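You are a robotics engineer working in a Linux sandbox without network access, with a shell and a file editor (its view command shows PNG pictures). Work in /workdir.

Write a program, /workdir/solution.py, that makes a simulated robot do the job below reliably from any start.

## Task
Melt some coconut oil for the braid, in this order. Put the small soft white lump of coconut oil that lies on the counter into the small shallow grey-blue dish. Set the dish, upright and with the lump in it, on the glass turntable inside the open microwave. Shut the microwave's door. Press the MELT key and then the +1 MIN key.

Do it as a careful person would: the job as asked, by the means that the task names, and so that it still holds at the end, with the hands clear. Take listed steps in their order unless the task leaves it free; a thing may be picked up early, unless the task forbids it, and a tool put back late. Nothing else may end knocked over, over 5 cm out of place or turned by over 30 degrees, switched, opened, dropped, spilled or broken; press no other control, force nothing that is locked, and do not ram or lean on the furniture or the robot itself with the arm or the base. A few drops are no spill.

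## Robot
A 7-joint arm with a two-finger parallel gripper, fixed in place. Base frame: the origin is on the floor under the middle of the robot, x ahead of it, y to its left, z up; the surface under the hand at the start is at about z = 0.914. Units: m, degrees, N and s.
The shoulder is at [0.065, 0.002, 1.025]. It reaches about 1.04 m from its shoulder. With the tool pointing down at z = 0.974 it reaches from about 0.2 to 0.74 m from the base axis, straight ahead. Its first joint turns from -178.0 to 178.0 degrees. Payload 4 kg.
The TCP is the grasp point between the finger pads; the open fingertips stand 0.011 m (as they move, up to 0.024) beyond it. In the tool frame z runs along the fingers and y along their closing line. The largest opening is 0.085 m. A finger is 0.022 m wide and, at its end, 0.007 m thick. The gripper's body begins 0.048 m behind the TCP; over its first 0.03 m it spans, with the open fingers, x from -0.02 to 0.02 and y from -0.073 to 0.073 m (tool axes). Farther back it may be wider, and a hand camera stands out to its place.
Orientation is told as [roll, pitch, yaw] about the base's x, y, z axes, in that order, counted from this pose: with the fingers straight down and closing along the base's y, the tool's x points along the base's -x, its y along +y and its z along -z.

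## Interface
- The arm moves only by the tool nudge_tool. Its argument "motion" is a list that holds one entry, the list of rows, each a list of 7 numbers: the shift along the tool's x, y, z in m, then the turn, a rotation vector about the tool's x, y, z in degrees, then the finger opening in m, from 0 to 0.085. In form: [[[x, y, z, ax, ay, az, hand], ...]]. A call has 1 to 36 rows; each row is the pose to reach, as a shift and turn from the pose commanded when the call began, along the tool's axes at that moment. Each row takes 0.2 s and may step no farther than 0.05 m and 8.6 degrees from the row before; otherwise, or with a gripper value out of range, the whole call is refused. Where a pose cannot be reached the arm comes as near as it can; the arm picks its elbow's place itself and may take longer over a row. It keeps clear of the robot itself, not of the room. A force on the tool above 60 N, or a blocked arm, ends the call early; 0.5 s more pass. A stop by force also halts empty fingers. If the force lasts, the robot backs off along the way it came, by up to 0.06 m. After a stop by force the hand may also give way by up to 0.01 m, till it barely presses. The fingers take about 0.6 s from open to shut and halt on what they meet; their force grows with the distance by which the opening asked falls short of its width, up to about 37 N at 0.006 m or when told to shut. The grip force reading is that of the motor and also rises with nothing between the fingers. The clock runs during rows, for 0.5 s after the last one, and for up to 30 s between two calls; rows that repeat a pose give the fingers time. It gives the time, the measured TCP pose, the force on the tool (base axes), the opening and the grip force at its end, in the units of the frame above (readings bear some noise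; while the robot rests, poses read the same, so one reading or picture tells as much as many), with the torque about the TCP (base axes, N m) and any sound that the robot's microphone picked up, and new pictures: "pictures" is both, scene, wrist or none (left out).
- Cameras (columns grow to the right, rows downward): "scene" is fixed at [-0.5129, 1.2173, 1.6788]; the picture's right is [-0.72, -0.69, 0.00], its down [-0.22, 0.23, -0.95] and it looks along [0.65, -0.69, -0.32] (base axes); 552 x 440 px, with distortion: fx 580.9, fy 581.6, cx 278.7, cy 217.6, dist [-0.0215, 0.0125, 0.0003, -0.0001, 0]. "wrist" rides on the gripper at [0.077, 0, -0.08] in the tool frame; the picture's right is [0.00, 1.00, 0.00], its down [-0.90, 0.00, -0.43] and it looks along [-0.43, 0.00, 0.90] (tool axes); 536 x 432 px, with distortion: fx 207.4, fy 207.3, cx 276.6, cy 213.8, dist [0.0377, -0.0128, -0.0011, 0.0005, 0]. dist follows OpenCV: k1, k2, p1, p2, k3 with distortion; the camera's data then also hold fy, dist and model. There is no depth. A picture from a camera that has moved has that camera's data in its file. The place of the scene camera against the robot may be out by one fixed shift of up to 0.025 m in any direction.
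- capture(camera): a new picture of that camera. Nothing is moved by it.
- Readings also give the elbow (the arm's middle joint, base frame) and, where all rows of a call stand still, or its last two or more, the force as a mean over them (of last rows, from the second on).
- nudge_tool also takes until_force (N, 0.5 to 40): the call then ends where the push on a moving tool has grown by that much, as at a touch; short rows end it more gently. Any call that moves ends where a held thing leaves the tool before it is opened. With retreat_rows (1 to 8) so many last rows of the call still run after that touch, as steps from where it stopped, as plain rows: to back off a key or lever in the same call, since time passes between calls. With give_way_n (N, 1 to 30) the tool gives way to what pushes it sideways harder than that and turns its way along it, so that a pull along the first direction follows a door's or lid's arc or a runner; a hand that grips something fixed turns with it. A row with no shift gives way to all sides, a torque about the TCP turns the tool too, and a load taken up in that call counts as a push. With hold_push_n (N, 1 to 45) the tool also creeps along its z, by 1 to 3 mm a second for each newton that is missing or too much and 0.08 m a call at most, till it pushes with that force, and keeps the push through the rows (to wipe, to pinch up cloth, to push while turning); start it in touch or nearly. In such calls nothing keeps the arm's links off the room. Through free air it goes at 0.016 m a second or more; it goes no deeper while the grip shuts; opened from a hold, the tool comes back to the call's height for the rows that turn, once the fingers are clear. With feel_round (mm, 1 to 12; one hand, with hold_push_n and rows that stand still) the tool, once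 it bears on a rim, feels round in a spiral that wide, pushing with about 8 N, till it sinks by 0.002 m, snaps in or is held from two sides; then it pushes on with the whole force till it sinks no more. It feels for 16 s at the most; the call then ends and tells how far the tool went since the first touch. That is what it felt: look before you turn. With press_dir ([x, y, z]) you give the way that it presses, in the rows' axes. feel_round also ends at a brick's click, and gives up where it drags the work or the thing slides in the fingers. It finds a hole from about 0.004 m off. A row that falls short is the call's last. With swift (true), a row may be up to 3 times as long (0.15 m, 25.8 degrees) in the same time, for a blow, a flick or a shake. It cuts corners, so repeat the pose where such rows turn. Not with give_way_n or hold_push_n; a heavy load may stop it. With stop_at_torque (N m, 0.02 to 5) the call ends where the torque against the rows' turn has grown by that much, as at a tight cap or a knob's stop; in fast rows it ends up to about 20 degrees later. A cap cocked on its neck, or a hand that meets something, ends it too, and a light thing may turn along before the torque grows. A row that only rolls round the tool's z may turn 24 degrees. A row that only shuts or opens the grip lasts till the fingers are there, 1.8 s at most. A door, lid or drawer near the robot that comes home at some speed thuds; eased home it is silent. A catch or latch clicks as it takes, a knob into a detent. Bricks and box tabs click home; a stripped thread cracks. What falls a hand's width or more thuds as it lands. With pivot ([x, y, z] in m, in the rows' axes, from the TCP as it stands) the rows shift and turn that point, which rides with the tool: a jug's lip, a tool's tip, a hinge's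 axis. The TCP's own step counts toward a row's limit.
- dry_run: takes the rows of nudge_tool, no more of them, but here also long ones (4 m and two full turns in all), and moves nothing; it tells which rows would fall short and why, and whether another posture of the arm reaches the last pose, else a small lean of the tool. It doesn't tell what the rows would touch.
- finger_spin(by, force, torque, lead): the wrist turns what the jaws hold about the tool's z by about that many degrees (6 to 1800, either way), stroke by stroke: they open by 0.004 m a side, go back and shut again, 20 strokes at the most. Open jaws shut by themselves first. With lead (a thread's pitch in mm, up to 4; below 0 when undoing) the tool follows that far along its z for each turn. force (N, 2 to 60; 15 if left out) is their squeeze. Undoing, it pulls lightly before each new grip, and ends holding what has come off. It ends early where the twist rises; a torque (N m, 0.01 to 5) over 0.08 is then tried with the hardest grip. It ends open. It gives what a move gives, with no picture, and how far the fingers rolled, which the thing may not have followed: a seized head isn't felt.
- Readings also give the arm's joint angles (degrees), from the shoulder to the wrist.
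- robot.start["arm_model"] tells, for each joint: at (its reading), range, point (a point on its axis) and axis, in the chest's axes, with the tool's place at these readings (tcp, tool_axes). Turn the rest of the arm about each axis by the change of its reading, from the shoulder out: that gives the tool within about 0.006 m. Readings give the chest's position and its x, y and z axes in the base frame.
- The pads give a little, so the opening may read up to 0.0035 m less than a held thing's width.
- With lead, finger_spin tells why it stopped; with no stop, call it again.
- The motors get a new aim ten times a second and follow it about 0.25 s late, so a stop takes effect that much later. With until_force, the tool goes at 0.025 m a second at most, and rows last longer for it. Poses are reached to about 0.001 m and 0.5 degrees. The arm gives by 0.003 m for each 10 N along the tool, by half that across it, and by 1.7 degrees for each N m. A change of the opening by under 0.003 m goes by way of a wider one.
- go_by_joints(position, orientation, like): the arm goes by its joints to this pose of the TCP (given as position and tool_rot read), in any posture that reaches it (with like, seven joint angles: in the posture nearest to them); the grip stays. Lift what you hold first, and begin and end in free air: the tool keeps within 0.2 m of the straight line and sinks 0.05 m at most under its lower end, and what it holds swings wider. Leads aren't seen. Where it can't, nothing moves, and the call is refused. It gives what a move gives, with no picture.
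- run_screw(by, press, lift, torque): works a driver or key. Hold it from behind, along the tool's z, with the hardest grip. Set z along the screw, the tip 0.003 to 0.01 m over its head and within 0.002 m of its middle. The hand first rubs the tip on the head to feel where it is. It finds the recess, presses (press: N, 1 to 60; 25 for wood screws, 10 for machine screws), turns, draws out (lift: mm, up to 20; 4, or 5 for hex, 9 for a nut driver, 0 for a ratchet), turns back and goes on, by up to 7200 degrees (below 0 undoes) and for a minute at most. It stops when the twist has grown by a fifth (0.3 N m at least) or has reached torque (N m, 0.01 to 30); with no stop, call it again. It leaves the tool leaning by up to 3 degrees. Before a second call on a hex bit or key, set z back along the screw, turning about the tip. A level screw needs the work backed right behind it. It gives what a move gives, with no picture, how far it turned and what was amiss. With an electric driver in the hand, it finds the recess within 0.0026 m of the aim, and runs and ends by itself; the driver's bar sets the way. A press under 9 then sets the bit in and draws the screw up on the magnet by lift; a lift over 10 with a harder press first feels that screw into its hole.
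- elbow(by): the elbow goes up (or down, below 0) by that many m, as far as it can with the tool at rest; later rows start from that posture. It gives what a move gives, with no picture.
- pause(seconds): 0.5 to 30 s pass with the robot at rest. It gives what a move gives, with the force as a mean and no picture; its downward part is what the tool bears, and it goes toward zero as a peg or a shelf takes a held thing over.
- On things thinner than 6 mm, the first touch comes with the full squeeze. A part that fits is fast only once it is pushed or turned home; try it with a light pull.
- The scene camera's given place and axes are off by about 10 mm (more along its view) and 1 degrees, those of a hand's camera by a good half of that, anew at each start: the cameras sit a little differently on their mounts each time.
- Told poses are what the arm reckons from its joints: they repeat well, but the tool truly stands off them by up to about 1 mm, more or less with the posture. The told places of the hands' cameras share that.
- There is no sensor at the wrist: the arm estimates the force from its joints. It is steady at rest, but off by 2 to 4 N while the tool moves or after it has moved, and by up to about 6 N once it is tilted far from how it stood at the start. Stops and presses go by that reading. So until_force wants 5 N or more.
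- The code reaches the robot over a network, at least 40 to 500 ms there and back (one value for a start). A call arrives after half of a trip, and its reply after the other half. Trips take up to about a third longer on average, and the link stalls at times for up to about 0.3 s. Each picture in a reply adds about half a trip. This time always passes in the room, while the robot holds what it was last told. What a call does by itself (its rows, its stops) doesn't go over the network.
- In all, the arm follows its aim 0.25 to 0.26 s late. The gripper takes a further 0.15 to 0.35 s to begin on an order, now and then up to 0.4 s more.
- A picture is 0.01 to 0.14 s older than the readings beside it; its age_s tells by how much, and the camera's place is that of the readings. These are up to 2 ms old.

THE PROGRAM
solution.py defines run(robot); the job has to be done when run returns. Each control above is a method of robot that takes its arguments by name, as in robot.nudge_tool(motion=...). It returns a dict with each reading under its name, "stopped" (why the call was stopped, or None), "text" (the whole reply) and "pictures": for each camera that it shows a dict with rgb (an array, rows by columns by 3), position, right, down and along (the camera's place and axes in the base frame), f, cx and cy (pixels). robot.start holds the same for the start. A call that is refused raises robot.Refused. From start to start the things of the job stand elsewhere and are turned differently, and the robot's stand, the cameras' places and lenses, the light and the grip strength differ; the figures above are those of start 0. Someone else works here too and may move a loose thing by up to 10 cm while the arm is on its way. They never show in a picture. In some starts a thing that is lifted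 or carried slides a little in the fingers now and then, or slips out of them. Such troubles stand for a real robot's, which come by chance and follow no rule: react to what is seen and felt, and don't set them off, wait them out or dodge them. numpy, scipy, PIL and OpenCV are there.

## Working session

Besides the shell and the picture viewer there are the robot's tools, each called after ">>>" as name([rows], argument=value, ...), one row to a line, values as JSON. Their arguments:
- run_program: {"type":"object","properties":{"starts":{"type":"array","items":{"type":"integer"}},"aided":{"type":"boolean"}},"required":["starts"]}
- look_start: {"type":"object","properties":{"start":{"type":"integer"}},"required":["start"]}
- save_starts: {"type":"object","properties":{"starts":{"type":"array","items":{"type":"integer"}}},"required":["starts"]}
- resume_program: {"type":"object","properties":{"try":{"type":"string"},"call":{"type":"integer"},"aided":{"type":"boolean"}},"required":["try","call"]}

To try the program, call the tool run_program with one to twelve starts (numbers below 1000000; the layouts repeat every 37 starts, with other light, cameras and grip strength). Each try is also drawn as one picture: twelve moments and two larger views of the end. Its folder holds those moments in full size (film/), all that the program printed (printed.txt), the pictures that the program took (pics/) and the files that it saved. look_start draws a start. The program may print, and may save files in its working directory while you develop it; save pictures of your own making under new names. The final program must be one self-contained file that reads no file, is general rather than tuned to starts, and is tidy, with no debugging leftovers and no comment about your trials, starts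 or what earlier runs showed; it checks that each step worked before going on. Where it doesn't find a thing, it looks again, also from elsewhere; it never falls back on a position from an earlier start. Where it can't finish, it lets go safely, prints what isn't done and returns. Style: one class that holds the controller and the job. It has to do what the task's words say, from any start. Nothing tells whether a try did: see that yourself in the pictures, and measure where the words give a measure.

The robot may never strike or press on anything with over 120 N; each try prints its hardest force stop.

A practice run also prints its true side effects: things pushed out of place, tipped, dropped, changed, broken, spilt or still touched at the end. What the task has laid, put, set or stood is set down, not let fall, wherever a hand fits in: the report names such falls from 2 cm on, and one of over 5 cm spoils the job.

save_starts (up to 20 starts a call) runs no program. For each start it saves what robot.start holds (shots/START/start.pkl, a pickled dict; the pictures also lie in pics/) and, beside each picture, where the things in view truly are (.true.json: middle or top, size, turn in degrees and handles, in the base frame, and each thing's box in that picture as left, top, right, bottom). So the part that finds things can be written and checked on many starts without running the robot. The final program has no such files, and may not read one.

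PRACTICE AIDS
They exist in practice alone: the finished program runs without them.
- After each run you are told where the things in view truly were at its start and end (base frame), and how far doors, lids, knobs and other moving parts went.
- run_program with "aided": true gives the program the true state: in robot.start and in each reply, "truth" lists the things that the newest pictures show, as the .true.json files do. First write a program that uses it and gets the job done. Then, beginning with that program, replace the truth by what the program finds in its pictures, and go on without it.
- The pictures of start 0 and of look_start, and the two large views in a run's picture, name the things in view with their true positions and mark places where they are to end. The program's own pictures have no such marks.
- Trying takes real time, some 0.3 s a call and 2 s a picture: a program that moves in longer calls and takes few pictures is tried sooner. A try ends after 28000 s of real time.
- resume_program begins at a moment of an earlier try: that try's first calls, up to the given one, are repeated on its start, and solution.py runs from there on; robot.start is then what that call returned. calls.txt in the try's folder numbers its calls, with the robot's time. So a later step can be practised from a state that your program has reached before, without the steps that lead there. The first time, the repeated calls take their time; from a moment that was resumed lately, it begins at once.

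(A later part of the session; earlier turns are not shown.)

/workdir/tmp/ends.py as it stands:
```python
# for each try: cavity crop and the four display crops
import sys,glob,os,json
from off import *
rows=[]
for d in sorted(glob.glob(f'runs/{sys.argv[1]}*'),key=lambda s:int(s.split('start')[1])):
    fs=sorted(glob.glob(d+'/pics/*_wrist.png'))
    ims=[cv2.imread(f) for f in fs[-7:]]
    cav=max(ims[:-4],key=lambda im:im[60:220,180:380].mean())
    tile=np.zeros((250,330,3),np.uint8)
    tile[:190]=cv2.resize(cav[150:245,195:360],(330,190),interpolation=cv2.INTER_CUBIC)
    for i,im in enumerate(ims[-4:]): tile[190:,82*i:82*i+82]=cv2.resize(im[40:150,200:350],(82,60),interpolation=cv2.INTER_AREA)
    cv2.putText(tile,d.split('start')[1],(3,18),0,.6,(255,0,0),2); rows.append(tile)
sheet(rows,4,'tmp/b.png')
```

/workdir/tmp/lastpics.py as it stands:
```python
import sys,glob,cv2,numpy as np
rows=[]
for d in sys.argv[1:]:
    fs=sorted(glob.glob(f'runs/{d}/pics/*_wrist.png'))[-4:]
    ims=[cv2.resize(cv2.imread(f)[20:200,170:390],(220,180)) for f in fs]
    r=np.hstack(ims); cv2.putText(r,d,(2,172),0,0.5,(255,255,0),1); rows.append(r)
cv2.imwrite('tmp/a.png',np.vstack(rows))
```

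>>> run_program(starts=[518,519,520,524,528,531,545,548,551,552,553,554])

```text
start 518: the program ran to its end; ended at 157 s after 73 calls; force stops 0; side effects: none; picture: runs/035_start518/film.png
truly, at the start (base frame, m): coconut oil lump middle [0.389, 0.247, 0.922]; melting dish middle [0.47, 0.167, 0.929], turned -135.0 degrees; plate glass top [1.007, -0.16, 0.96], turned -135.0 degrees; microwave door middle [0.87, 0.184, 1.055], turned to 80.0 degrees (shut 0.0, open 100.0); melt key middle [0.707, -0.209, 1.064], slid to -0.0 (shut 0.0, open 0.002); one minute key middle [0.707, -0.209, 1.05], slid to -0.0 (shut 0.0, open 0.002); pizza key middle [0.707, -0.209, 1.092], slid to -0.0 (shut 0.0, open 0.002); veg key middle [0.707, -0.209, 1.078], slid to -0.0 (shut 0.0, open 0.002); potato key middle [0.722, -0.194, 1.092], slid to -0.0 (shut 0.0, open 0.002); plate key middle [0.722, -0.194, 1.078], slid to -0.0 (shut 0.0, open 0.002); soften key middle [0.722, -0.194, 1.064], slid to -0.0 (shut 0.0, open 0.002); three key middle [0.707, -0.209, 1.03], slid to -0.0 (shut 0.0, open 0.002); thirty second key middle [0.722, -0.194, 1.05], slid to -0.0 (shut 0.0, open 0.002); popcorn key middle [0.737, -0.179, 1.092], slid to -0.0 (shut 0.0, open 0.002); drink key middle [0.737, -0.179, 1.078], slid to -0.0 (shut 0.0, open 0.002); six key middle [0.707, -0.209, 1.016], slid to -0.0 (shut 0.0, open 0.002)
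truly, at the end (base frame, m): coconut oil lump middle [0.992, -0.138, 0.976]; melting dish middle [0.978, -0.132, 0.975], turned -133.0 degrees; microwave door middle [0.892, -0.043, 1.055], turned to -0.0 degrees (shut 0.0, open 100.0); melt key middle [0.707, -0.209, 1.064], slid to -0.0 (shut 0.0, open 0.002); one minute key middle [0.707, -0.209, 1.05], slid to -0.0 (shut 0.0, open 0.002); potato key middle [0.722, -0.194, 1.092], slid to -0.0 (shut 0.0, open 0.002); pizza key middle [0.707, -0.209, 1.092], slid to -0.0 (shut 0.0, open 0.002); plate key middle [0.722, -0.194, 1.078], slid to -0.0 (shut 0.0, open 0.002); veg key middle [0.707, -0.209, 1.078], slid to -0.0 (shut 0.0, open 0.002); popcorn key middle [0.737, -0.179, 1.092], slid to -0.0 (shut 0.0, open 0.002); soften key middle [0.722, -0.194, 1.064], slid to -0.0 (shut 0.0, open 0.002); drink key middle [0.737, -0.179, 1.078], slid to -0.0 (shut 0.0, open 0.002); reheat key middle [0.737, -0.179, 1.064], slid to -0.0 (shut 0.0, open 0.002); thirty second key middle [0.722, -0.194, 1.05], slid to -0.0 (shut 0.0, open 0.002); ten second key middle [0.737, -0.179, 1.05], slid to -0.0 (shut 0.0, open 0.002); two key middle [0.722, -0.194, 1.03], slid to -0.0 (shut 0.0, open 0.002)
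truly, parts that move: microwave door turns from 0 (shut) to 100 (open) degrees: 80 at the start, -0 to 80 on the way, -0 at the end; melt key slides from 0 (shut) to 2 (open) mm: -0 at the start, -0 to -0 on the way, -0 at the end; one minute key slides from 0 (shut) to 2 (open) mm: -0 at the start, -0 to -0 on the way, -0 at the end; pizza key slides from 0 (shut) to 2 (open) mm: -0 at the start, -0 to -0 on the way, -0 at the end; veg key slides from 0 (shut) to 2 (open) mm: -0 at the start, -0 to -0 on the way, -0 at the end; potato key slides from 0 (shut) to 2 (open) mm: -0 at the start, -0 to -0 on the way, -0 at the end; plate key slides from 0 (shut) to 2 (open) mm: -0 at the start, -0 to -0 on the way, -0 at the end; soften key slides from 0 (shut) to 2 (open) mm: -0 at the start, -0 to -0 on the way, -0 at the end

start 519: the program ran to its end; ended at 161 s after 75 calls; force stops 0; side effects: none; picture: runs/035_start519/film.png
truly, at the start (base frame, m): coconut oil lump middle [0.389, 0.247, 0.922]; melting dish middle [0.46, 0.132, 0.929], turned 135.0 degrees; plate glass top [1.007, -0.16, 0.96], turned -135.0 degrees; microwave door middle [0.87, 0.184, 1.055], turned to 80.0 degrees (shut 0.0, open 100.0); melt key middle [0.707, -0.209, 1.064], slid to -0.0 (shut 0.0, open 0.002); one minute key middle [0.707, -0.209, 1.05], slid to -0.0 (shut 0.0, open 0.002); pizza key middle [0.707, -0.209, 1.092], slid to -0.0 (shut 0.0, open 0.002); veg key middle [0.707, -0.209, 1.078], slid to -0.0 (shut 0.0, open 0.002); potato key middle [0.722, -0.194, 1.092], slid to -0.0 (shut 0.0, open 0.002); plate key middle [0.722, -0.194, 1.078], slid to -0.0 (shut 0.0, open 0.002); soften key middle [0.722, -0.194, 1.064], slid to -0.0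 (shut 0.0, open 0.002); thirty second key middle [0.722, -0.194, 1.05], slid to -0.0 (shut 0.0, open 0.002); popcorn key middle [0.737, -0.179, 1.092], slid to -0.0 (shut 0.0, open 0.002); reheat key middle [0.737, -0.179, 1.064], slid to -0.0 (shut 0.0, open 0.002); ten second key middle [0.737, -0.179, 1.05], slid to -0.0 (shut 0.0, open 0.002); five key middle [0.722, -0.194, 1.016], slid to -0.0 (shut 0.0, open 0.002)
truly, at the end (base frame, m): coconut oil lump middle [0.974, -0.124, 0.976]; melting dish middle [0.979, -0.135, 0.975], turned 139.0 degrees; microwave door middle [0.892, -0.043, 1.055], turned to -0.0 degrees (shut 0.0, open 100.0); melt key middle [0.707, -0.209, 1.064], slid to -0.0 (shut 0.0, open 0.002); one minute key middle [0.707, -0.209, 1.05], slid to -0.0 (shut 0.0, open 0.002); potato key middle [0.722, -0.194, 1.092], slid to -0.0 (shut 0.0, open 0.002); pizza key middle [0.707, -0.209, 1.092], slid to -0.0 (shut 0.0, open 0.002); plate key middle [0.722, -0.194, 1.078], slid to -0.0 (shut 0.0, open 0.002); veg key middle [0.707, -0.209, 1.078], slid to -0.0 (shut 0.0, open 0.002); soften key middle [0.722, -0.194, 1.064], slid to -0.0 (shut 0.0, open 0.002); popcorn key middle [0.737, -0.179, 1.092], slid to -0.0 (shut 0.0, open 0.002); drink key middle [0.737, -0.179, 1.078], slid to -0.0 (shut 0.0, open 0.002); reheat key middle [0.737, -0.179, 1.064], slid to -0.0 (shut 0.0, open 0.002); thirty second key middle [0.722, -0.194, 1.05], slid to -0.0 (shut 0.0, open 0.002); ten second key middle [0.737, -0.179, 1.05], slid to -0.0 (shut 0.0, open 0.002); two key middle [0.722, -0.194, 1.03], slid to -0.0 (shut 0.0, open 0.002)
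truly, parts that move: microwave door turns from 0 (shut) to 100 (open) degrees: 80 at the start, -0 to 80 on the way, -0 at the end; melt key slides from 0 (shut) to 2 (open) mm: -0 at the start, -0 to -0 on the way, -0 at the end; one minute key slides from 0 (shut) to 2 (open) mm: -0 at the start, -0 to -0 on the way, -0 at the end; pizza key slides from 0 (shut) to 2 (open) mm: -0 at the start, -0 to -0 on the way, -0 at the end; veg key slides from 0 (shut) to 2 (open) mm: -0 at the start, -0 to -0 on the way, -0 at the end; potato key slides from 0 (shut) to 2 (open) mm: -0 at the start, -0 to -0 on the way, -0 at the end; plate key slides from 0 (shut) to 2 (open) mm: -0 at the start, -0 to -0 on the way, -0 at the end; soften key slides from 0 (shut) to 2 (open) mm: -0 at the start, -0 to -0 on the way, -0 at the end

start 520: the program ran to its end; ended at 163 s after 78 calls; force stops 0; side effects: none; picture: runs/035_start520/film.png
truly, at the start (base frame, m): coconut oil lump middle [0.1, 0.55, 0.922]; melting dish middle [0.27, 0.632, 0.929], turned -178.0 degrees; plate glass top [0.825, 0.698, 0.96], turned -90.0 degrees; microwave door middle [0.486, 0.845, 1.055], turned to 80.0 degrees (shut 0.0, open 100.0); melt key middle [0.648, 0.453, 1.064], slid to -0.0 (shut 0.0, open 0.002); one minute key middle [0.648, 0.453, 1.05], slid to -0.0 (shut 0.0, open 0.002)
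truly, at the end (base frame, m): coconut oil lump middle [0.776, 0.708, 0.976]; melting dish middle [0.768, 0.699, 0.975], turned 174.0 degrees; microwave door middle [0.661, 0.7, 1.055], turned to -0.0 degrees (shut 0.0, open 100.0); melt key middle [0.648, 0.453, 1.064], slid to -0.0 (shut 0.0, open 0.002); one minute key middle [0.648, 0.453, 1.05], slid to -0.0 (shut 0.0, open 0.002); potato key middle [0.648, 0.474, 1.092], slid to -0.0 (shut 0.0, open 0.002); pizza key middle [0.648, 0.453, 1.092], slid to -0.0 (shut 0.0, open 0.002); plate key middle [0.648, 0.474, 1.078], slid to -0.0 (shut 0.0, open 0.002); veg key middle [0.648, 0.453, 1.078], slid to -0.0 (shut 0.0, open 0.002); soften key middle [0.648, 0.474, 1.064], slid to -0.0 (shut 0.0, open 0.002); popcorn key middle [0.648, 0.495, 1.092], slid to -0.0 (shut 0.0, open 0.002); drink key middle [0.648, 0.495, 1.078], slid to -0.0 (shut 0.0, open 0.002); reheat key middle [0.648, 0.495, 1.064], slid to -0.0 (shut 0.0, open 0.002); thirty second key middle [0.648, 0.474, 1.05], slid to -0.0 (shut 0.0, open 0.002); ten second key middle [0.648, 0.495, 1.05], slid to -0.0 (shut 0.0, open 0.002); two key middle [0.648, 0.474, 1.03], slid to -0.0 (shut 0.0, open 0.002)
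truly, parts that move: microwave door turns from 0 (shut) to 100 (open) degrees: 80 at the start, -0 to 80 on the way, -0 at the end; melt key slides from 0 (shut) to 2 (open) mm: -0 at the start, -0 to -0 on the way, -0 at the end; one minute key slides from 0 (shut) to 2 (open) mm: -0 at the start, -0 to -0 on the way, -0 at the end; freezer door turns from 0 (shut) to 87 (open) degrees: 0 at the start, 0 to 0 on the way, 0 at the end; pizza key slides from 0 (shut) to 2 (open) mm: -0 at the start, -0 to -0 on the way, -0 at the end; potato key slides from 0 (shut) to 2 (open) mm: -0 at the start, -0 to -0 on the way, -0 at the end; plate key slides from 0 (shut) to 2 (open) mm: -0 at the start, -0 to -0 on the way, -0 at the end; reheat key slides from 0 (shut) to 2 (open) mm: -0 at the start, -0 to -0 on the way, -0 at the end

start 524: the program ran to its end; ended at 186 s after 74 calls; force stops 0; side effects: none; picture: runs/035_start524/film.png
truly, at the start (base frame, m): coconut oil lump middle [0.389, 0.247, 0.922]; melting dish middle [0.453, -0.029, 0.929], turned 134.0 degrees; plate glass top [1.007, -0.16, 0.96], turned -135.0 degrees; microwave door middle [0.87, 0.184, 1.055], turned to 80.0 degrees (shut 0.0, open 100.0); melt key middle [0.707, -0.209, 1.064], slid to -0.0 (shut 0.0, open 0.002); one minute key middle [0.707, -0.209, 1.05], slid to -0.0 (shut 0.0, open 0.002); mug middle [0.535, 0.302, 0.961], turned 15.0 degrees; pizza key middle [0.707, -0.209, 1.092], slid to -0.0 (shut 0.0, open 0.002); veg key middle [0.707, -0.209, 1.078], slid to -0.0 (shut 0.0, open 0.002); potato key middle [0.722, -0.194, 1.092], slid to -0.0 (shut 0.0, open 0.002); plate key middle [0.722, -0.194, 1.078], slid to -0.0 (shut 0.0, open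 0.002); soften key middle [0.722, -0.194, 1.064], slid to -0.0 (shut 0.0, open 0.002); thirty second key middle [0.722, -0.194, 1.05], slid to -0.0 (shut 0.0, open 0.002); popcorn key middle [0.737, -0.179, 1.092], slid to -0.0 (shut 0.0, open 0.002); drink key middle [0.737, -0.179, 1.078], slid to -0.0 (shut 0.0, open 0.002); reheat key middle [0.737, -0.179, 1.064], slid to -0.0 (shut 0.0, open 0.002)
truly, at the end (base frame, m): coconut oil lump middle [0.992, -0.131, 0.976]; melting dish middle [0.977, -0.135, 0.975], turned 169.0 degrees; microwave door middle [0.892, -0.043, 1.055], turned to -0.0 degrees (shut 0.0, open 100.0); melt key middle [0.707, -0.209, 1.064], slid to -0.0 (shut 0.0, open 0.002); one minute key middle [0.707, -0.209, 1.05], slid to -0.0 (shut 0.0, open 0.002); potato key middle [0.722, -0.194, 1.092], slid to -0.0 (shut 0.0, open 0.002); pizza key middle [0.707, -0.209, 1.092], slid to -0.0 (shut 0.0, open 0.002); plate key middle [0.722, -0.194, 1.078], slid to -0.0 (shut 0.0, open 0.002); veg key middle [0.707, -0.209, 1.078], slid to -0.0 (shut 0.0, open 0.002); soften key middle [0.722, -0.194, 1.064], slid to -0.0 (shut 0.0, open 0.002); popcorn key middle [0.737, -0.179, 1.092], slid to -0.0 (shut 0.0, open 0.002); drink key middle [0.737, -0.179, 1.078], slid to -0.0 (shut 0.0, open 0.002); reheat key middle [0.737, -0.179, 1.064], slid to -0.0 (shut 0.0, open 0.002); thirty second key middle [0.722, -0.194, 1.05], slid to -0.0 (shut 0.0, open 0.002); ten second key middle [0.737, -0.179, 1.05], slid to -0.0 (shut 0.0, open 0.002); two key middle [0.722, -0.194, 1.03], slid to -0.0 (shut 0.0, open 0.002)
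truly, parts that move: microwave door turns from 0 (shut) to 100 (open) degrees: 80 at the start, -0 to 80 on the way, -0 at the end; melt key slides from 0 (shut) to 2 (open) mm: -0 at the start, -0 to -0 on the way, -0 at the end; one minute key slides from 0 (shut) to 2 (open) mm: -0 at the start, -0 to -0 on the way, -0 at the end; pizza key slides from 0 (shut) to 2 (open) mm: -0 at the start, -0 to -0 on the way, -0 at the end; veg key slides from 0 (shut) to 2 (open) mm: -0 at the start, -0 to -0 on the way, -0 at the end; potato key slides from 0 (shut) to 2 (open) mm: -0 at the start, -0 to -0 on the way, -0 at the end; plate key slides from 0 (shut) to 2 (open) mm: -0 at the start, -0 to -0 on the way, -0 at the end; soften key slides from 0 (shut) to 2 (open) mm: -0 at the start, -0 to -0 on the way, -0 at the end

start 528: the program ran to its end; ended at 229 s after 99 calls; force stops 0; side effects: none; picture: runs/035_start528/film.png
truly, at the start (base frame, m): coconut oil lump middle [0.4, 0.15, 0.922]; melting dish middle [0.379, 0.013, 0.929], turned 92.0 degrees; plate glass top [0.548, -0.575, 0.96], turned -180.0 degrees; microwave door middle [0.695, -0.236, 1.055], turned to 80.0 degrees (shut 0.0, open 100.0); melt key middle [0.303, -0.398, 1.064], slid to -0.0 (shut 0.0, open 0.002); mug middle [0.63, 0.13, 0.961], turned -30.0 degrees; popcorn key middle [0.345, -0.398, 1.092], slid to -0.0 (shut 0.0, open 0.002); drink key middle [0.345, -0.398, 1.078], slid to -0.0 (shut 0.0, open 0.002); potato key middle [0.324, -0.398, 1.092], slid to -0.0 (shut 0.0, open 0.002); plate key middle [0.324, -0.398, 1.078], slid to -0.0 (shut 0.0, open 0.002); reheat key middle [0.345, -0.398, 1.064], slid to -0.0 (shut 0.0, open 0.002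); pizza key middle [0.303, -0.398, 1.092], slid to -0.0 (shut 0.0, open 0.002); soften key middle [0.324, -0.398, 1.064], slid to -0.0 (shut 0.0, open 0.002); ten second key middle [0.345, -0.398, 1.05], slid to -0.0 (shut 0.0, open 0.002); veg key middle [0.303, -0.398, 1.078], slid to -0.0 (shut 0.0, open 0.002); thirty second key middle [0.324, -0.398, 1.05], slid to -0.0 (shut 0.0, open 0.002)
truly, at the end (base frame, m): coconut oil lump middle [0.548, -0.553, 0.979]; melting dish middle [0.547, -0.539, 0.975], turned 89.0 degrees; plate glass top [0.548, -0.575, 0.96], turned 180.0 degrees; microwave door middle [0.55, -0.411, 1.055], turned to -0.0 degrees (shut 0.0, open 100.0); melt key middle [0.303, -0.398, 1.064], slid to -0.0 (shut 0.0, open 0.002); one minute key middle [0.303, -0.398, 1.05], slid to -0.0 (shut 0.0, open 0.002); potato key middle [0.324, -0.398, 1.092], slid to -0.0 (shut 0.0, open 0.002); pizza key middle [0.303, -0.398, 1.092], slid to -0.0 (shut 0.0, open 0.002); plate key middle [0.324, -0.398, 1.078], slid to -0.0 (shut 0.0, open 0.002); veg key middle [0.303, -0.398, 1.078], slid to -0.0 (shut 0.0, open 0.002); soften key middle [0.324, -0.398, 1.064], slid to -0.0 (shut 0.0, open 0.002); popcorn key middle [0.345, -0.398, 1.092], slid to -0.0 (shut 0.0, open 0.002); drink key middle [0.345, -0.398, 1.078], slid to -0.0 (shut 0.0, open 0.002); reheat key middle [0.345, -0.398, 1.064], slid to -0.0 (shut 0.0, open 0.002); thirty second key middle [0.324, -0.398, 1.05], slid to -0.0 (shut 0.0, open 0.002); ten second key middle [0.345, -0.398, 1.05], slid to -0.0 (shut 0.0, open 0.002)
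truly, parts that move: microwave door turns from 0 (shut) to 100 (open) degrees: 80 at the start, -0 to 80 on the way, -0 at the end; melt key slides from 0 (shut) to 2 (open) mm: -0 at the start, -0 to -0 on the way, -0 at the end; popcorn key slides from 0 (shut) to 2 (open) mm: -0 at the start, -0 to -0 on the way, -0 at the end; drink key slides from 0 (shut) to 2 (open) mm: -0 at the start, -0 to -0 on the way, -0 at the end; potato key slides from 0 (shut) to 2 (open) mm: -0 at the start, -0 to -0 on the way, -0 at the end; plate key slides from 0 (shut) to 2 (open) mm: -0 at the start, -0 to -0 on the way, -0 at the end; reheat key slides from 0 (shut) to 2 (open) mm: -0 at the start, -0 to -0 on the way, -0 at the end; pizza key slides from 0 (shut) to 2 (open) mm: -0 at the start, -0 to -0 on the way, -0 at the end

start 531: the program ran to its end; ended at 204 s after 96 calls; force stops 0; side effects: none; picture: runs/035_start531/film.png
truly, at the start (base frame, m): coconut oil lump middle [0.45, -0.1, 0.922]; melting dish middle [0.526, -0.383, 0.929], turned -89.0 degrees; plate glass top [0.598, -0.825, 0.96], turned -180.0 degrees; microwave door middle [0.745, -0.486, 1.055], turned to 80.0 degrees (shut 0.0, open 100.0); mug middle [0.68, -0.207, 0.961], turned -30.0 degrees; oil dish middle [0.68, -0.032, 0.937], turned 180.0 degrees; coconut oil lid middle [0.67, 0.108, 0.991], turned -90.0 degrees; oil brush middle [0.77, -0.127, 0.918], turned -177.0 degrees; coconut oil jar middle [0.67, 0.108, 0.954], turned -90.0 degrees; teaspoon middle [0.7, 0.173, 0.921], turned -176.0 degrees; oil bottle cap middle [0.85, 0.078, 1.049], turned -100.0 degrees; coconut oil bottle middle [0.85, 0.078, 0.984], turned -100.0 degrees
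truly, at the end (base frame, m): melting dish middle [0.598, -0.787, 0.975], turned -72.0 degrees; microwave door middle [0.6, -0.661, 1.055], turned to -0.0 degrees (shut 0.0, open 100.0); melt key middle [0.353, -0.648, 1.064], slid to -0.0 (shut 0.0, open 0.002); one minute key middle [0.353, -0.648, 1.05], slid to -0.0 (shut 0.0, open 0.002); potato key middle [0.374, -0.648, 1.092], slid to -0.0 (shut 0.0, open 0.002); pizza key middle [0.353, -0.648, 1.092], slid to -0.0 (shut 0.0, open 0.002); plate key middle [0.374, -0.648, 1.078], slid to -0.0 (shut 0.0, open 0.002); veg key middle [0.353, -0.648, 1.078], slid to -0.0 (shut 0.0, open 0.002); soften key middle [0.374, -0.648, 1.064], slid to -0.0 (shut 0.0, open 0.002); popcorn key middle [0.395, -0.648, 1.092], slid to -0.0 (shut 0.0, open 0.002); drink key middle [0.395, -0.648, 1.078], slid to -0.0 (shut 0.0, open 0.002); reheat key middle [0.395, -0.648, 1.064], slid to -0.0 (shut 0.0, open 0.002); thirty second key middle [0.374, -0.648, 1.05], slid to -0.0 (shut 0.0, open 0.002); ten second key middle [0.395, -0.648, 1.05], slid to -0.0 (shut 0.0, open 0.002); two key middle [0.374, -0.648, 1.03], slid to -0.0 (shut 0.0, open 0.002); three key middle [0.352, -0.648, 1.03], slid to -0.0 (shut 0.0, open 0.002)
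truly, parts that move: microwave door turns from 0 (shut) to 100 (open) degrees: 80 at the start, -0 to 80 on the way, -0 at the end; melt key slides from 0 (shut) to 2 (open) mm: -0 at the start, -0 to -0 on the way, -0 at the end; one minute key slides from 0 (shut) to 2 (open) mm: -0 at the start, -0 to -0 on the way, -0 at the end; pizza key slides from 0 (shut) to 2 (open) mm: -0 at the start, -0 to -0 on the way, -0 at the end; potato key slides from 0 (shut) to 2 (open) mm: -0 at the start, -0 to -0 on the way, -0 at the end; popcorn key slides from 0 (shut) to 2 (open) mm: -0 at the start, -0 to -0 on the way, -0 at the end; veg key slides from 0 (shut) to 2 (open) mm: -0 at the start, -0 to -0 on the way, -0 at the end; drink key slides from 0 (shut) to 2 (open) mm: -0 at the start, -0 to -0 on the way, -0 at the end

start 545: the program ran to its end; ended at 175 s after 78 calls; force stops 0; side effects: none; picture: runs/035_start545/film.png
truly, at the start (base frame, m): coconut oil lump middle [0.55, -0.1, 0.922]; melting dish middle [0.55, -0.313, 0.929], turned 180.0 degrees; microwave door middle [0.845, -0.486, 1.055], turned to 80.0 degrees (shut 0.0, open 100.0); oil dish middle [0.78, -0.053, 0.937], turned 180.0 degrees; coconut oil lid middle [0.77, 0.087, 0.991], turned -90.0 degrees; mug middle [0.78, -0.228, 0.961], turned -30.0 degrees; top kitchen chest drawer middle [0.594, -0.096, 0.784], slid to 0.0 (shut 0.0, open 0.455); coconut oil jar middle [0.77, 0.087, 0.954], turned -90.0 degrees; oil brush middle [0.87, -0.148, 0.918], turned -177.0 degrees; teaspoon middle [0.8, 0.152, 0.921], turned -176.0 degrees
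truly, at the end (base frame, m): coconut oil lump middle [0.698, -0.795, 0.98]; melting dish middle [0.691, -0.774, 0.975], turned 179.0 degrees; plate glass top [0.698, -0.825, 0.96], turned 180.0 degrees; microwave door middle [0.7, -0.661, 1.055], turned to -0.0 degrees (shut 0.0, open 100.0); melt key middle [0.453, -0.648, 1.064], slid to -0.0 (shut 0.0, open 0.002); one minute key middle [0.453, -0.648, 1.05], slid to -0.0 (shut 0.0, open 0.002); potato key middle [0.474, -0.648, 1.092], slid to -0.0 (shut 0.0, open 0.002); pizza key middle [0.453, -0.648, 1.092], slid to -0.0 (shut 0.0, open 0.002); plate key middle [0.474, -0.648, 1.078], slid to -0.0 (shut 0.0, open 0.002); veg key middle [0.453, -0.648, 1.078], slid to -0.0 (shut 0.0, open 0.002); popcorn key middle [0.495, -0.648, 1.092], slid to -0.0 (shut 0.0, open 0.002); soften key middle [0.474, -0.648, 1.064], slid to -0.0 (shut 0.0, open 0.002); drink key middle [0.495, -0.648, 1.078], slid to -0.0 (shut 0.0, open 0.002); reheat key middle [0.495, -0.648, 1.064], slid to -0.0 (shut 0.0, open 0.002); thirty second key middle [0.474, -0.648, 1.05], slid to -0.0 (shut 0.0, open 0.002); ten second key middle [0.495, -0.648, 1.05], slid to -0.0 (shut 0.0, open 0.002)
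truly, parts that move: microwave door turns from 0 (shut) to 100 (open) degrees: 80 at the start, -0 to 80 on the way, -0 at the end; top kitchen chest drawer slides from 0 (shut) to 455 (open) mm: 0 at the start, 0 to 0 on the way, 0 at the end; melt key slides from 0 (shut) to 2 (open) mm: -0 at the start, -0 to -0 on the way, -0 at the end; popcorn key slides from 0 (shut) to 2 (open) mm: -0 at the start, -0 to -0 on the way, -0 at the end; potato key slides from 0 (shut) to 2 (open) mm: -0 at the start, -0 to -0 on the way, -0 at the end; pizza key slides from 0 (shut) to 2 (open) mm: -0 at the start, -0 to -0 on the way, -0 at the end; drink key slides from 0 (shut) to 2 (open) mm: -0 at the start, -0 to -0 on the way, -0 at the end; plate key slides from 0 (shut) to 2 (open) mm: -0 at the start, -0 to -0 on the way, -0 at the end

start 548: the program ran to its end; ended at 173 s after 81 calls; force stops 0; side effects: none; picture: runs/035_start548/film.png
truly, at the start (base frame, m): coconut oil lump middle [0.389, 0.46, 0.922]; melting dish middle [0.47, 0.308, 0.929], turned 44.0 degrees; plate glass top [1.007, 0.052, 0.96], turned -135.0 degrees; microwave door middle [0.87, 0.396, 1.055], turned to 80.0 degrees (shut 0.0, open 100.0); melt key middle [0.707, 0.003, 1.064], slid to -0.0 (shut 0.0, open 0.002); one minute key middle [0.707, 0.003, 1.05], slid to -0.0 (shut 0.0, open 0.002); pizza key middle [0.707, 0.004, 1.092], slid to -0.0 (shut 0.0, open 0.002); veg key middle [0.707, 0.004, 1.078], slid to -0.0 (shut 0.0, open 0.002); three key middle [0.707, 0.003, 1.03], slid to -0.0 (shut 0.0, open 0.002); potato key middle [0.722, 0.019, 1.092], slid to -0.0 (shut 0.0, open 0.002); plate key middle [0.722, 0.019, 1.078], slid to -0.0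 (shut 0.0, open 0.002); six key middle [0.707, 0.003, 1.016], slid to -0.0 (shut 0.0, open 0.002); soften key middle [0.722, 0.018, 1.064], slid to -0.0 (shut 0.0, open 0.002); thirty second key middle [0.722, 0.018, 1.05], slid to -0.0 (shut 0.0, open 0.002); nine key middle [0.707, 0.003, 1.0], slid to -0.0 (shut 0.0, open 0.002); two key middle [0.722, 0.018, 1.03], slid to -0.0 (shut 0.0, open 0.002)
truly, at the end (base frame, m): coconut oil lump middle [0.979, 0.081, 0.977]; melting dish middle [0.977, 0.078, 0.975], turned 24.0 degrees; microwave door middle [0.892, 0.169, 1.055], turned to -0.0 degrees (shut 0.0, open 100.0); melt key middle [0.707, 0.003, 1.064], slid to -0.0 (shut 0.0, open 0.002); one minute key middle [0.707, 0.003, 1.05], slid to -0.0 (shut 0.0, open 0.002); potato key middle [0.722, 0.019, 1.092], slid to -0.0 (shut 0.0, open 0.002); pizza key middle [0.707, 0.004, 1.092], slid to -0.0 (shut 0.0, open 0.002); plate key middle [0.722, 0.019, 1.078], slid to -0.0 (shut 0.0, open 0.002); veg key middle [0.707, 0.004, 1.078], slid to -0.0 (shut 0.0, open 0.002); popcorn key middle [0.737, 0.034, 1.092], slid to -0.0 (shut 0.0, open 0.002); soften key middle [0.722, 0.018, 1.064], slid to -0.0 (shut 0.0, open 0.002); drink key middle [0.737, 0.033, 1.078], slid to -0.0 (shut 0.0, open 0.002); reheat key middle [0.737, 0.033, 1.064], slid to -0.0 (shut 0.0, open 0.002); thirty second key middle [0.722, 0.018, 1.05], slid to -0.0 (shut 0.0, open 0.002); ten second key middle [0.737, 0.033, 1.05], slid to -0.0 (shut 0.0, open 0.002); two key middle [0.722, 0.018, 1.03], slid to -0.0 (shut 0.0, open 0.002)
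truly, parts that move: microwave door turns from 0 (shut) to 100 (open) degrees: 80 at the start, -0 to 80 on the way, -0 at the end; melt key slides from 0 (shut) to 2 (open) mm: -0 at the start, -0 to -0 on the way, -0 at the end; one minute key slides from 0 (shut) to 2 (open) mm: -0 at the start, -0 to -0 on the way, -0 at the end; pizza key slides from 0 (shut) to 2 (open) mm: -0 at the start, -0 to -0 on the way, -0 at the end; veg key slides from 0 (shut) to 2 (open) mm: -0 at the start, -0 to -0 on the way, -0 at the end; three key slides from 0 (shut) to 2 (open) mm: -0 at the start, -0 to -0 on the way, -0 at the end; potato key slides from 0 (shut) to 2 (open) mm: -0 at the start, -0 to -0 on the way, -0 at the end; plate key slides from 0 (shut) to 2 (open) mm: -0 at the start, -0 to -0 on the way, -0 at the end

start 551: the program ran to its end; ended at 170 s after 82 calls; force stops 0; side effects: none; picture: runs/035_start551/film.png
truly, at the start (base frame, m): coconut oil lump middle [0.45, 0.05, 0.922]; melting dish middle [0.526, -0.203, 0.929], turned 179.0 degrees; microwave door middle [0.745, -0.336, 1.055], turned to 80.0 degrees (shut 0.0, open 100.0); melt key middle [0.353, -0.498, 1.064], slid to -0.0 (shut 0.0, open 0.002); one minute key middle [0.353, -0.498, 1.05], slid to -0.0 (shut 0.0, open 0.002); mug middle [0.68, -0.116, 0.961], turned -30.0 degrees; oil dish middle [0.68, 0.059, 0.937], turned 180.0 degrees; coconut oil lid middle [0.67, 0.199, 0.991], turned -90.0 degrees; coconut oil jar middle [0.67, 0.199, 0.954], turned -90.0 degrees; oil brush middle [0.77, -0.036, 0.918], turned -177.0 degrees
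truly, at the end (base frame, m): coconut oil lump middle [0.606, -0.634, 0.976]; melting dish middle [0.598, -0.633, 0.975], turned 173.0 degrees; microwave door middle [0.6, -0.511, 1.055], turned to -0.0 degrees (shut 0.0, open 100.0); melt key middle [0.353, -0.498, 1.064], slid to -0.0 (shut 0.0, open 0.002); one minute key middle [0.353, -0.498, 1.05], slid to -0.0 (shut 0.0, open 0.002); pizza key middle [0.353, -0.498, 1.092], slid to -0.0 (shut 0.0, open 0.002); potato key middle [0.374, -0.498, 1.092], slid to -0.0 (shut 0.0, open 0.002); veg key middle [0.353, -0.498, 1.078], slid to -0.0 (shut 0.0, open 0.002); plate key middle [0.374, -0.498, 1.078], slid to -0.0 (shut 0.0, open 0.002); popcorn key middle [0.395, -0.498, 1.092], slid to -0.0 (shut 0.0, open 0.002); soften key middle [0.374, -0.498, 1.064], slid to -0.0 (shut 0.0, open 0.002); drink key middle [0.395, -0.498, 1.078], slid to -0.0 (shut 0.0, open 0.002); reheat key middle [0.395, -0.498, 1.064], slid to -0.0 (shut 0.0, open 0.002); thirty second key middle [0.374, -0.498, 1.05], slid to -0.0 (shut 0.0, open 0.002); ten second key middle [0.395, -0.498, 1.05], slid to -0.0 (shut 0.0, open 0.002); two key middle [0.374, -0.498, 1.03], slid to -0.0 (shut 0.0, open 0.002)
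truly, parts that move: microwave door turns from 0 (shut) to 100 (open) degrees: 80 at the start, -0 to 80 on the way, -0 at the end; melt key slides from 0 (shut) to 2 (open) mm: -0 at the start, -0 to -0 on the way, -0 at the end; one minute key slides from 0 (shut) to 2 (open) mm: -0 at the start, -0 to -0 on the way, -0 at the end; pizza key slides from 0 (shut) to 2 (open) mm: -0 at the start, -0 to -0 on the way, -0 at the end; potato key slides from 0 (shut) to 2 (open) mm: -0 at the start, -0 to -0 on the way, -0 at the end; popcorn key slides from 0 (shut) to 2 (open) mm: -0 at the start, -0 to -0 on the way, -0 at the end; veg key slides from 0 (shut) to 2 (open) mm: -0 at the start, -0 to -0 on the way, -0 at the end; plate key slides from 0 (shut) to 2 (open) mm: -0 at the start, -0 to -0 on the way, -0 at the end

start 552: the program ran to its end; ended at 161 s after 77 calls; force stops 0; side effects: none; picture: runs/035_start552/film.png
truly, at the start (base frame, m): coconut oil lump middle [0.5, 0.05, 0.922]; melting dish middle [0.5, -0.062, 0.929], turned 180.0 degrees; microwave door middle [0.795, -0.336, 1.055], turned to 80.0 degrees (shut 0.0, open 100.0); melt key middle [0.403, -0.498, 1.064], slid to -0.0 (shut 0.0, open 0.002); one minute key middle [0.403, -0.498, 1.05], slid to -0.0 (shut 0.0, open 0.002); mug middle [0.73, 0.023, 0.961], turned -30.0 degrees
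truly, at the end (base frame, m): melting dish middle [0.649, -0.635, 0.975], turned 167.0 degrees; microwave door middle [0.65, -0.511, 1.055], turned to -0.0 degrees (shut 0.0, open 100.0); melt key middle [0.403, -0.498, 1.064], slid to -0.0 (shut 0.0, open 0.002); one minute key middle [0.403, -0.498, 1.05], slid to -0.0 (shut 0.0, open 0.002); potato key middle [0.424, -0.498, 1.092], slid to -0.0 (shut 0.0, open 0.002); pizza key middle [0.403, -0.498, 1.092], slid to -0.0 (shut 0.0, open 0.002); plate key middle [0.424, -0.498, 1.078], slid to -0.0 (shut 0.0, open 0.002); veg key middle [0.403, -0.498, 1.078], slid to -0.0 (shut 0.0, open 0.002); soften key middle [0.424, -0.498, 1.064], slid to -0.0 (shut 0.0, open 0.002); popcorn key middle [0.445, -0.498, 1.092], slid to -0.0 (shut 0.0, open 0.002); drink key middle [0.445, -0.498, 1.078], slid to -0.0 (shut 0.0, open 0.002); reheat key middle [0.445, -0.498, 1.064], slid to -0.0 (shut 0.0, open 0.002); thirty second key middle [0.424, -0.498, 1.05], slid to -0.0 (shut 0.0, open 0.002); ten second key middle [0.445, -0.498, 1.05], slid to -0.0 (shut 0.0, open 0.002); two key middle [0.424, -0.498, 1.03], slid to -0.0 (shut 0.0, open 0.002); three key middle [0.402, -0.498, 1.03], slid to -0.0 (shut 0.0, open 0.002)
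truly, parts that move: microwave door turns from 0 (shut) to 100 (open) degrees: 80 at the start, -0 to 80 on the way, -0 at the end; melt key slides from 0 (shut) to 2 (open) mm: -0 at the start, -0 to -0 on the way, -0 at the end; one minute key slides from 0 (shut) to 2 (open) mm: -0 at the start, -0 to -0 on the way, -0 at the end; pizza key slides from 0 (shut) to 2 (open) mm: -0 at the start, -0 to -0 on the way, -0 at the end; potato key slides from 0 (shut) to 2 (open) mm: -0 at the start, -0 to -0 on the way, -0 at the end; veg key slides from 0 (shut) to 2 (open) mm: -0 at the start, -0 to -0 on the way, -0 at the end; popcorn key slides from 0 (shut) to 2 (open) mm: -0 at the start, -0 to -0 on the way, -0 at the end; plate key slides from 0 (shut) to 2 (open) mm: -0 at the start, -0 to -0 on the way, -0 at the end

start 553: the program ran to its end; ended at 179 s after 83 calls; force stops 0; side effects: none; picture: runs/035_start553/film.png
truly, at the start (base frame, m): coconut oil lump middle [0.46, 0.177, 0.922]; melting dish middle [0.581, 0.094, 0.929], turned 44.0 degrees; plate glass top [1.077, -0.231, 0.96], turned -135.0 degrees; microwave door middle [0.941, 0.113, 1.055], turned to 80.0 degrees (shut 0.0, open 100.0)
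truly, at the end (base frame, m): coconut oil lump middle [1.046, -0.196, 0.976]; melting dish middle [1.042, -0.198, 0.975], turned 66.0 degrees; microwave door middle [0.962, -0.114, 1.055], turned to -0.0 degrees (shut 0.0, open 100.0); melt key middle [0.778, -0.279, 1.064], slid to -0.0 (shut 0.0, open 0.002); one minute key middle [0.778, -0.279, 1.05], slid to -0.0 (shut 0.0, open 0.002); potato key middle [0.793, -0.264, 1.092], slid to -0.0 (shut 0.0, open 0.002); pizza key middle [0.778, -0.279, 1.092], slid to -0.0 (shut 0.0, open 0.002); plate key middle [0.793, -0.264, 1.078], slid to -0.0 (shut 0.0, open 0.002); veg key middle [0.778, -0.279, 1.078], slid to -0.0 (shut 0.0, open 0.002); soften key middle [0.793, -0.264, 1.064], slid to -0.0 (shut 0.0, open 0.002); popcorn key middle [0.808, -0.249, 1.092], slid to -0.0 (shut 0.0, open 0.002); drink key middle [0.808, -0.249, 1.078], slid to -0.0 (shut 0.0, open 0.002); reheat key middle [0.808, -0.249, 1.064], slid to -0.0 (shut 0.0, open 0.002); thirty second key middle [0.793, -0.264, 1.05], slid to -0.0 (shut 0.0, open 0.002); ten second key middle [0.808, -0.25, 1.05], slid to -0.0 (shut 0.0, open 0.002); two key middle [0.793, -0.265, 1.03], slid to -0.0 (shut 0.0, open 0.002)
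truly, parts that move: microwave door turns from 0 (shut) to 100 (open) degrees: 80 at the start, -0 to 80 on the way, -0 at the end; melt key slides from 0 (shut) to 2 (open) mm: -0 at the start, -0 to -0 on the way, -0 at the end; one minute key slides from 0 (shut) to 2 (open) mm: -0 at the start, -0 to -0 on the way, -0 at the end; popcorn key slides from 0 (shut) to 2 (open) mm: -0 at the start, -0 to -0 on the way, -0 at the end; potato key slides from 0 (shut) to 2 (open) mm: -0 at the start, -0 to -0 on the way, -0 at the end; pizza key slides from 0 (shut) to 2 (open) mm: -0 at the start, -0 to -0 on the way, -0 at the end; drink key slides from 0 (shut) to 2 (open) mm: -0 at the start, -0 to -0 on the way, -0 at the end; plate key slides from 0 (shut) to 2 (open) mm: -0 at the start, -0 to -0 on the way, -0 at the end

start 554: the program ran to its end; ended at 158 s after 75 calls; force stops 0; side effects: none; picture: runs/035_start554/film.png
truly, at the start (base frame, m): coconut oil lump middle [0.389, 0.247, 0.922]; melting dish middle [0.529, 0.107, 0.929], turned -135.0 degrees; plate glass top [1.007, -0.16, 0.96], turned -135.0 degrees; microwave door middle [0.87, 0.184, 1.055], turned to 80.0 degrees (shut 0.0, open 100.0); pizza key middle [0.707, -0.209, 1.092], slid to -0.0 (shut 0.0, open 0.002); plate key middle [0.722, -0.194, 1.078], slid to -0.0 (shut 0.0, open 0.002); thirty second key middle [0.722, -0.194, 1.05], slid to -0.0 (shut 0.0, open 0.002); popcorn key middle [0.737, -0.179, 1.092], slid to -0.0 (shut 0.0, open 0.002); drink key middle [0.737, -0.179, 1.078], slid to -0.0 (shut 0.0, open 0.002); reheat key middle [0.737, -0.179, 1.064], slid to -0.0 (shut 0.0, open 0.002); start key middle [0.707, -0.209, 0.985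], slid to -0.0 (shut 0.0, open 0.002); stop key middle [0.737, -0.179, 0.985], slid to -0.0 (shut 0.0, open 0.002); door release button middle [0.721, -0.193, 0.956], slid to -0.0 (shut 0.0, open 0.005); mug middle [0.631, 0.33, 0.961], turned 15.0 degrees
truly, at the end (base frame, m): coconut oil lump middle [0.98, -0.128, 0.976]; melting dish middle [0.977, -0.132, 0.975], turned -128.0 degrees; plate glass top [1.007, -0.16, 0.96], turned -136.0 degrees; microwave door middle [0.892, -0.043, 1.055], turned to -0.0 degrees (shut 0.0, open 100.0); melt key middle [0.707, -0.209, 1.064], slid to -0.0 (shut 0.0, open 0.002); one minute key middle [0.707, -0.209, 1.05], slid to -0.0 (shut 0.0, open 0.002); pizza key middle [0.707, -0.209, 1.092], slid to -0.0 (shut 0.0, open 0.002); potato key middle [0.722, -0.194, 1.092], slid to -0.0 (shut 0.0, open 0.002); veg key middle [0.707, -0.209, 1.078], slid to -0.0 (shut 0.0, open 0.002); plate key middle [0.722, -0.194, 1.078], slid to -0.0 (shut 0.0, open 0.002); soften key middle [0.722, -0.194, 1.064], slid to -0.0 (shut 0.0, open 0.002); popcorn key middle [0.737, -0.179, 1.092], slid to -0.0 (shut 0.0, open 0.002); drink key middle [0.737, -0.179, 1.078], slid to -0.0 (shut 0.0, open 0.002); reheat key middle [0.737, -0.179, 1.064], slid to -0.0 (shut 0.0, open 0.002); thirty second key middle [0.722, -0.194, 1.05], slid to -0.0 (shut 0.0, open 0.002); ten second key middle [0.737, -0.179, 1.05], slid to -0.0 (shut 0.0, open 0.002)
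truly, parts that move: microwave door turns from 0 (shut) to 100 (open) degrees: 80 at the start, -0 to 80 on the way, -0 at the end; pizza key slides from 0 (shut) to 2 (open) mm: -0 at the start, -0 to -0 on the way, -0 at the end; plate key slides from 0 (shut) to 2 (open) mm: -0 at the start, -0 to -0 on the way, -0 at the end; thirty second key slides from 0 (shut) to 2 (open) mm: -0 at the start, -0 to -0 on the way, -0 at the end; popcorn key slides from 0 (shut) to 2 (open) mm: -0 at the start, -0 to -0 on the way, -0 at the end; drink key slides from 0 (shut) to 2 (open) mm: -0 at the start, -0 to -0 on the way, -0 at the end; reheat key slides from 0 (shut) to 2 (open) mm: -0 at the start, -0 to -0 on the way, -0 at the end; start key slides from 0 (shut) to 2 (open) mm: -0 at the start, -0 to -0 on the way, -0 at the end
```

```bash
cd /workdir && for d in runs/035_*; do echo "$d printed $(wc -c < $d/printed.txt) joints $(grep -c go_by_joints $d/calls.txt) pics $(grep -c capture $d/calls.txt)"; done; python3 tmp/ends.py 035
```

```text
runs/035_start518 printed 0 joints 2 pics 21
runs/035_start519 printed 0 joints 2 pics 21
runs/035_start520 printed 0 joints 2 pics 23
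runs/035_start524 printed 0 joints 2 pics 21
runs/035_start528 printed 0 joints 4 pics 25
runs/035_start531 printed 0 joints 5 pics 25
runs/035_start545 printed 0 joints 2 pics 22
runs/035_start548 printed 0 joints 2 pics 21
runs/035_start551 printed 0 joints 2 pics 22
runs/035_start552 printed 0 joints 2 pics 23
runs/035_start553 printed 0 joints 3 pics 23
runs/035_start554 printed 0 joints 2 pics 21
```

View /workdir/tmp/b.png

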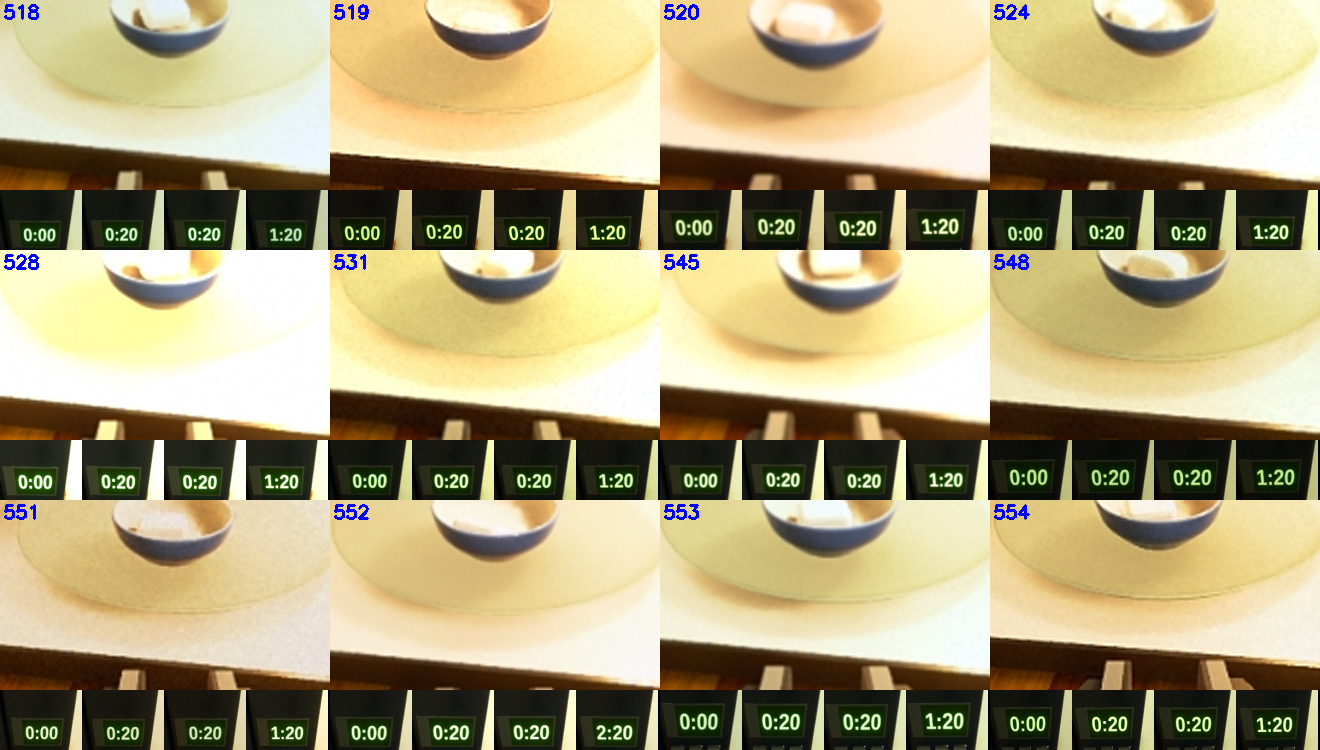

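```bash
cd /workdir && tail -22 runs/035_start552/calls.txt | tr '\n' ';'; echo; tail -22 runs/035_start554/calls.txt | tr '\n' ';'; echo; python3 tmp/lastpics.py 035_start552 035_start554 025_start436
cat > solution.py <<'EOF'
def run(robot):
    print(robot.start['text'])
EOF
```

```text
56 114.3 s nudge_tool;57 116.8 s nudge_tool;58 123.2 s nudge_tool;59 127.9 s nudge_tool;60 130.1 s nudge_tool;61 132.1 s nudge_tool;62 132.2 s capture;63 134.7 s nudge_tool;64 137.1 s nudge_tool;65 139.5 s nudge_tool;66 142.1 s nudge_tool;67 144.1 s nudge_tool;68 144.2 s capture;69 145.9 s nudge_tool;70 146.0 s capture;71 148.5 s nudge_tool;72 150.9 s nudge_tool;73 153.6 s nudge_tool;74 156.2 s nudge_tool;75 158.2 s nudge_tool;76 158.3 s capture;77 160.6 s nudge_tool;
54 118.1 s nudge_tool;55 122.8 s nudge_tool;56 125.0 s nudge_tool;57 126.9 s nudge_tool;58 127.0 s capture;59 129.5 s nudge_tool;60 132.2 s nudge_tool;61 134.5 s nudge_tool;62 137.1 s nudge_tool;63 139.1 s nudge_tool;64 139.1 s capture;65 140.7 s nudge_tool;66 140.8 s capture;67 143.3 s nudge_tool;68 146.0 s nudge_tool;69 148.5 s nudge_tool;70 149.7 s nudge_tool;71 150.8 s nudge_tool;72 153.4 s nudge_tool;73 155.3 s nudge_tool;74 155.4 s capture;75 157.6 s nudge_tool;
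```

View /workdir/tmp/a.png

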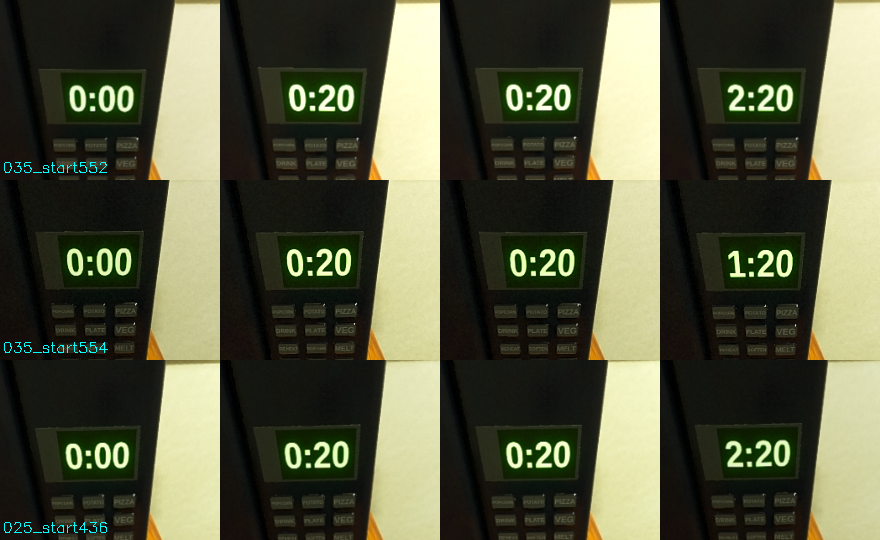

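>>> resume_program(try="035_start552", call=74)

```text
start 552: the program ran to its end; ended at 156 s after 0 calls; force stops 0; side effects: none; picture: runs/036_start552/film.png
truly, at the start (base frame, m): coconut oil lump middle [0.5, 0.05, 0.922]; melting dish middle [0.5, -0.062, 0.929], turned 180.0 degrees; microwave door middle [0.795, -0.336, 1.055], turned to 80.0 degrees (shut 0.0, open 100.0); melt key middle [0.403, -0.498, 1.064], slid to -0.0 (shut 0.0, open 0.002); one minute key middle [0.403, -0.498, 1.05], slid to -0.0 (shut 0.0, open 0.002); mug middle [0.73, 0.023, 0.961], turned -30.0 degrees
truly, at the end (base frame, m): microwave door middle [0.65, -0.511, 1.055], turned to -0.0 degrees (shut 0.0, open 100.0); melt key middle [0.403, -0.498, 1.064], slid to -0.0 (shut 0.0, open 0.002); one minute key middle [0.403, -0.498, 1.05], slid to -0.0 (shut 0.0, open 0.002); thirty second key middle [0.424, -0.498, 1.05], slid to -0.0 (shut 0.0, open 0.002); soften key middle [0.424, -0.498, 1.064], slid to -0.0 (shut 0.0, open 0.002); three key middle [0.402, -0.498, 1.03], slid to -0.0 (shut 0.0, open 0.002); veg key middle [0.403, -0.498, 1.078], slid to -0.0 (shut 0.0, open 0.002); two key middle [0.424, -0.498, 1.03], slid to -0.0 (shut 0.0, open 0.002); plate key middle [0.424, -0.498, 1.078], slid to -0.0 (shut 0.0, open 0.002); pizza key middle [0.403, -0.498, 1.092], slid to -0.0 (shut 0.0, open 0.002); six key middle [0.402, -0.498, 1.016], slid to -0.0 (shut 0.0, open 0.002); ten second key middle [0.445, -0.498, 1.05], slid to -0.0 (shut 0.0, open 0.002); potato key middle [0.424, -0.498, 1.092], slid to -0.0 (shut 0.0, open 0.002); reheat key middle [0.445, -0.498, 1.064], slid to -0.0 (shut 0.0, open 0.002); five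 key middle [0.423, -0.498, 1.016], slid to -0.0 (shut 0.0, open 0.002); one key middle [0.445, -0.498, 1.03], slid to -0.0 (shut 0.0, open 0.002)
truly, parts that move: microwave door turns from 0 (shut) to 100 (open) degrees: 80 at the start, -0 to 80 on the way, -0 at the end; melt key slides from 0 (shut) to 2 (open) mm: -0 at the start, -0 to -0 on the way, -0 at the end; one minute key slides from 0 (shut) to 2 (open) mm: -0 at the start, -0 to -0 on the way, -0 at the end; pizza key slides from 0 (shut) to 2 (open) mm: -0 at the start, -0 to -0 on the way, -0 at the end; potato key slides from 0 (shut) to 2 (open) mm: -0 at the start, -0 to -0 on the way, -0 at the end; veg key slides from 0 (shut) to 2 (open) mm: -0 at the start, -0 to -0 on the way, -0 at the end; popcorn key slides from 0 (shut) to 2 (open) mm: -0 at the start, -0 to -0 on the way, -0 at the end; plate key slides from 0 (shut) to 2 (open) mm: -0 at the start, -0 to -0 on the way, -0 at the end
clock: 156.2
position: [0.4009, -0.4526, 1.0541]
tool_rot: [0.1, 60.1, 89.9]
wrist_force: [-1.7, -1.2, 0.5]
moment: [0.5, -0.19, -0.17]
finger_gap: 0.0
grip_force: 28.0
joint angles: [-42.4, 22.7, -18.6, 109.7, -93.9, -57.4, 58.1]
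elbow: [0.175, -0.113, 1.414]
joints allow a turn about the tool's z of: [230.0, -110.0]
chest position: [-0.0002, -0.0, 1.0248]
chest axes: [[1.0, 0.0, 0.0], [0.0, 1.0, 0.0], [0.0, 0.0, 1.0]]
heard: click
```

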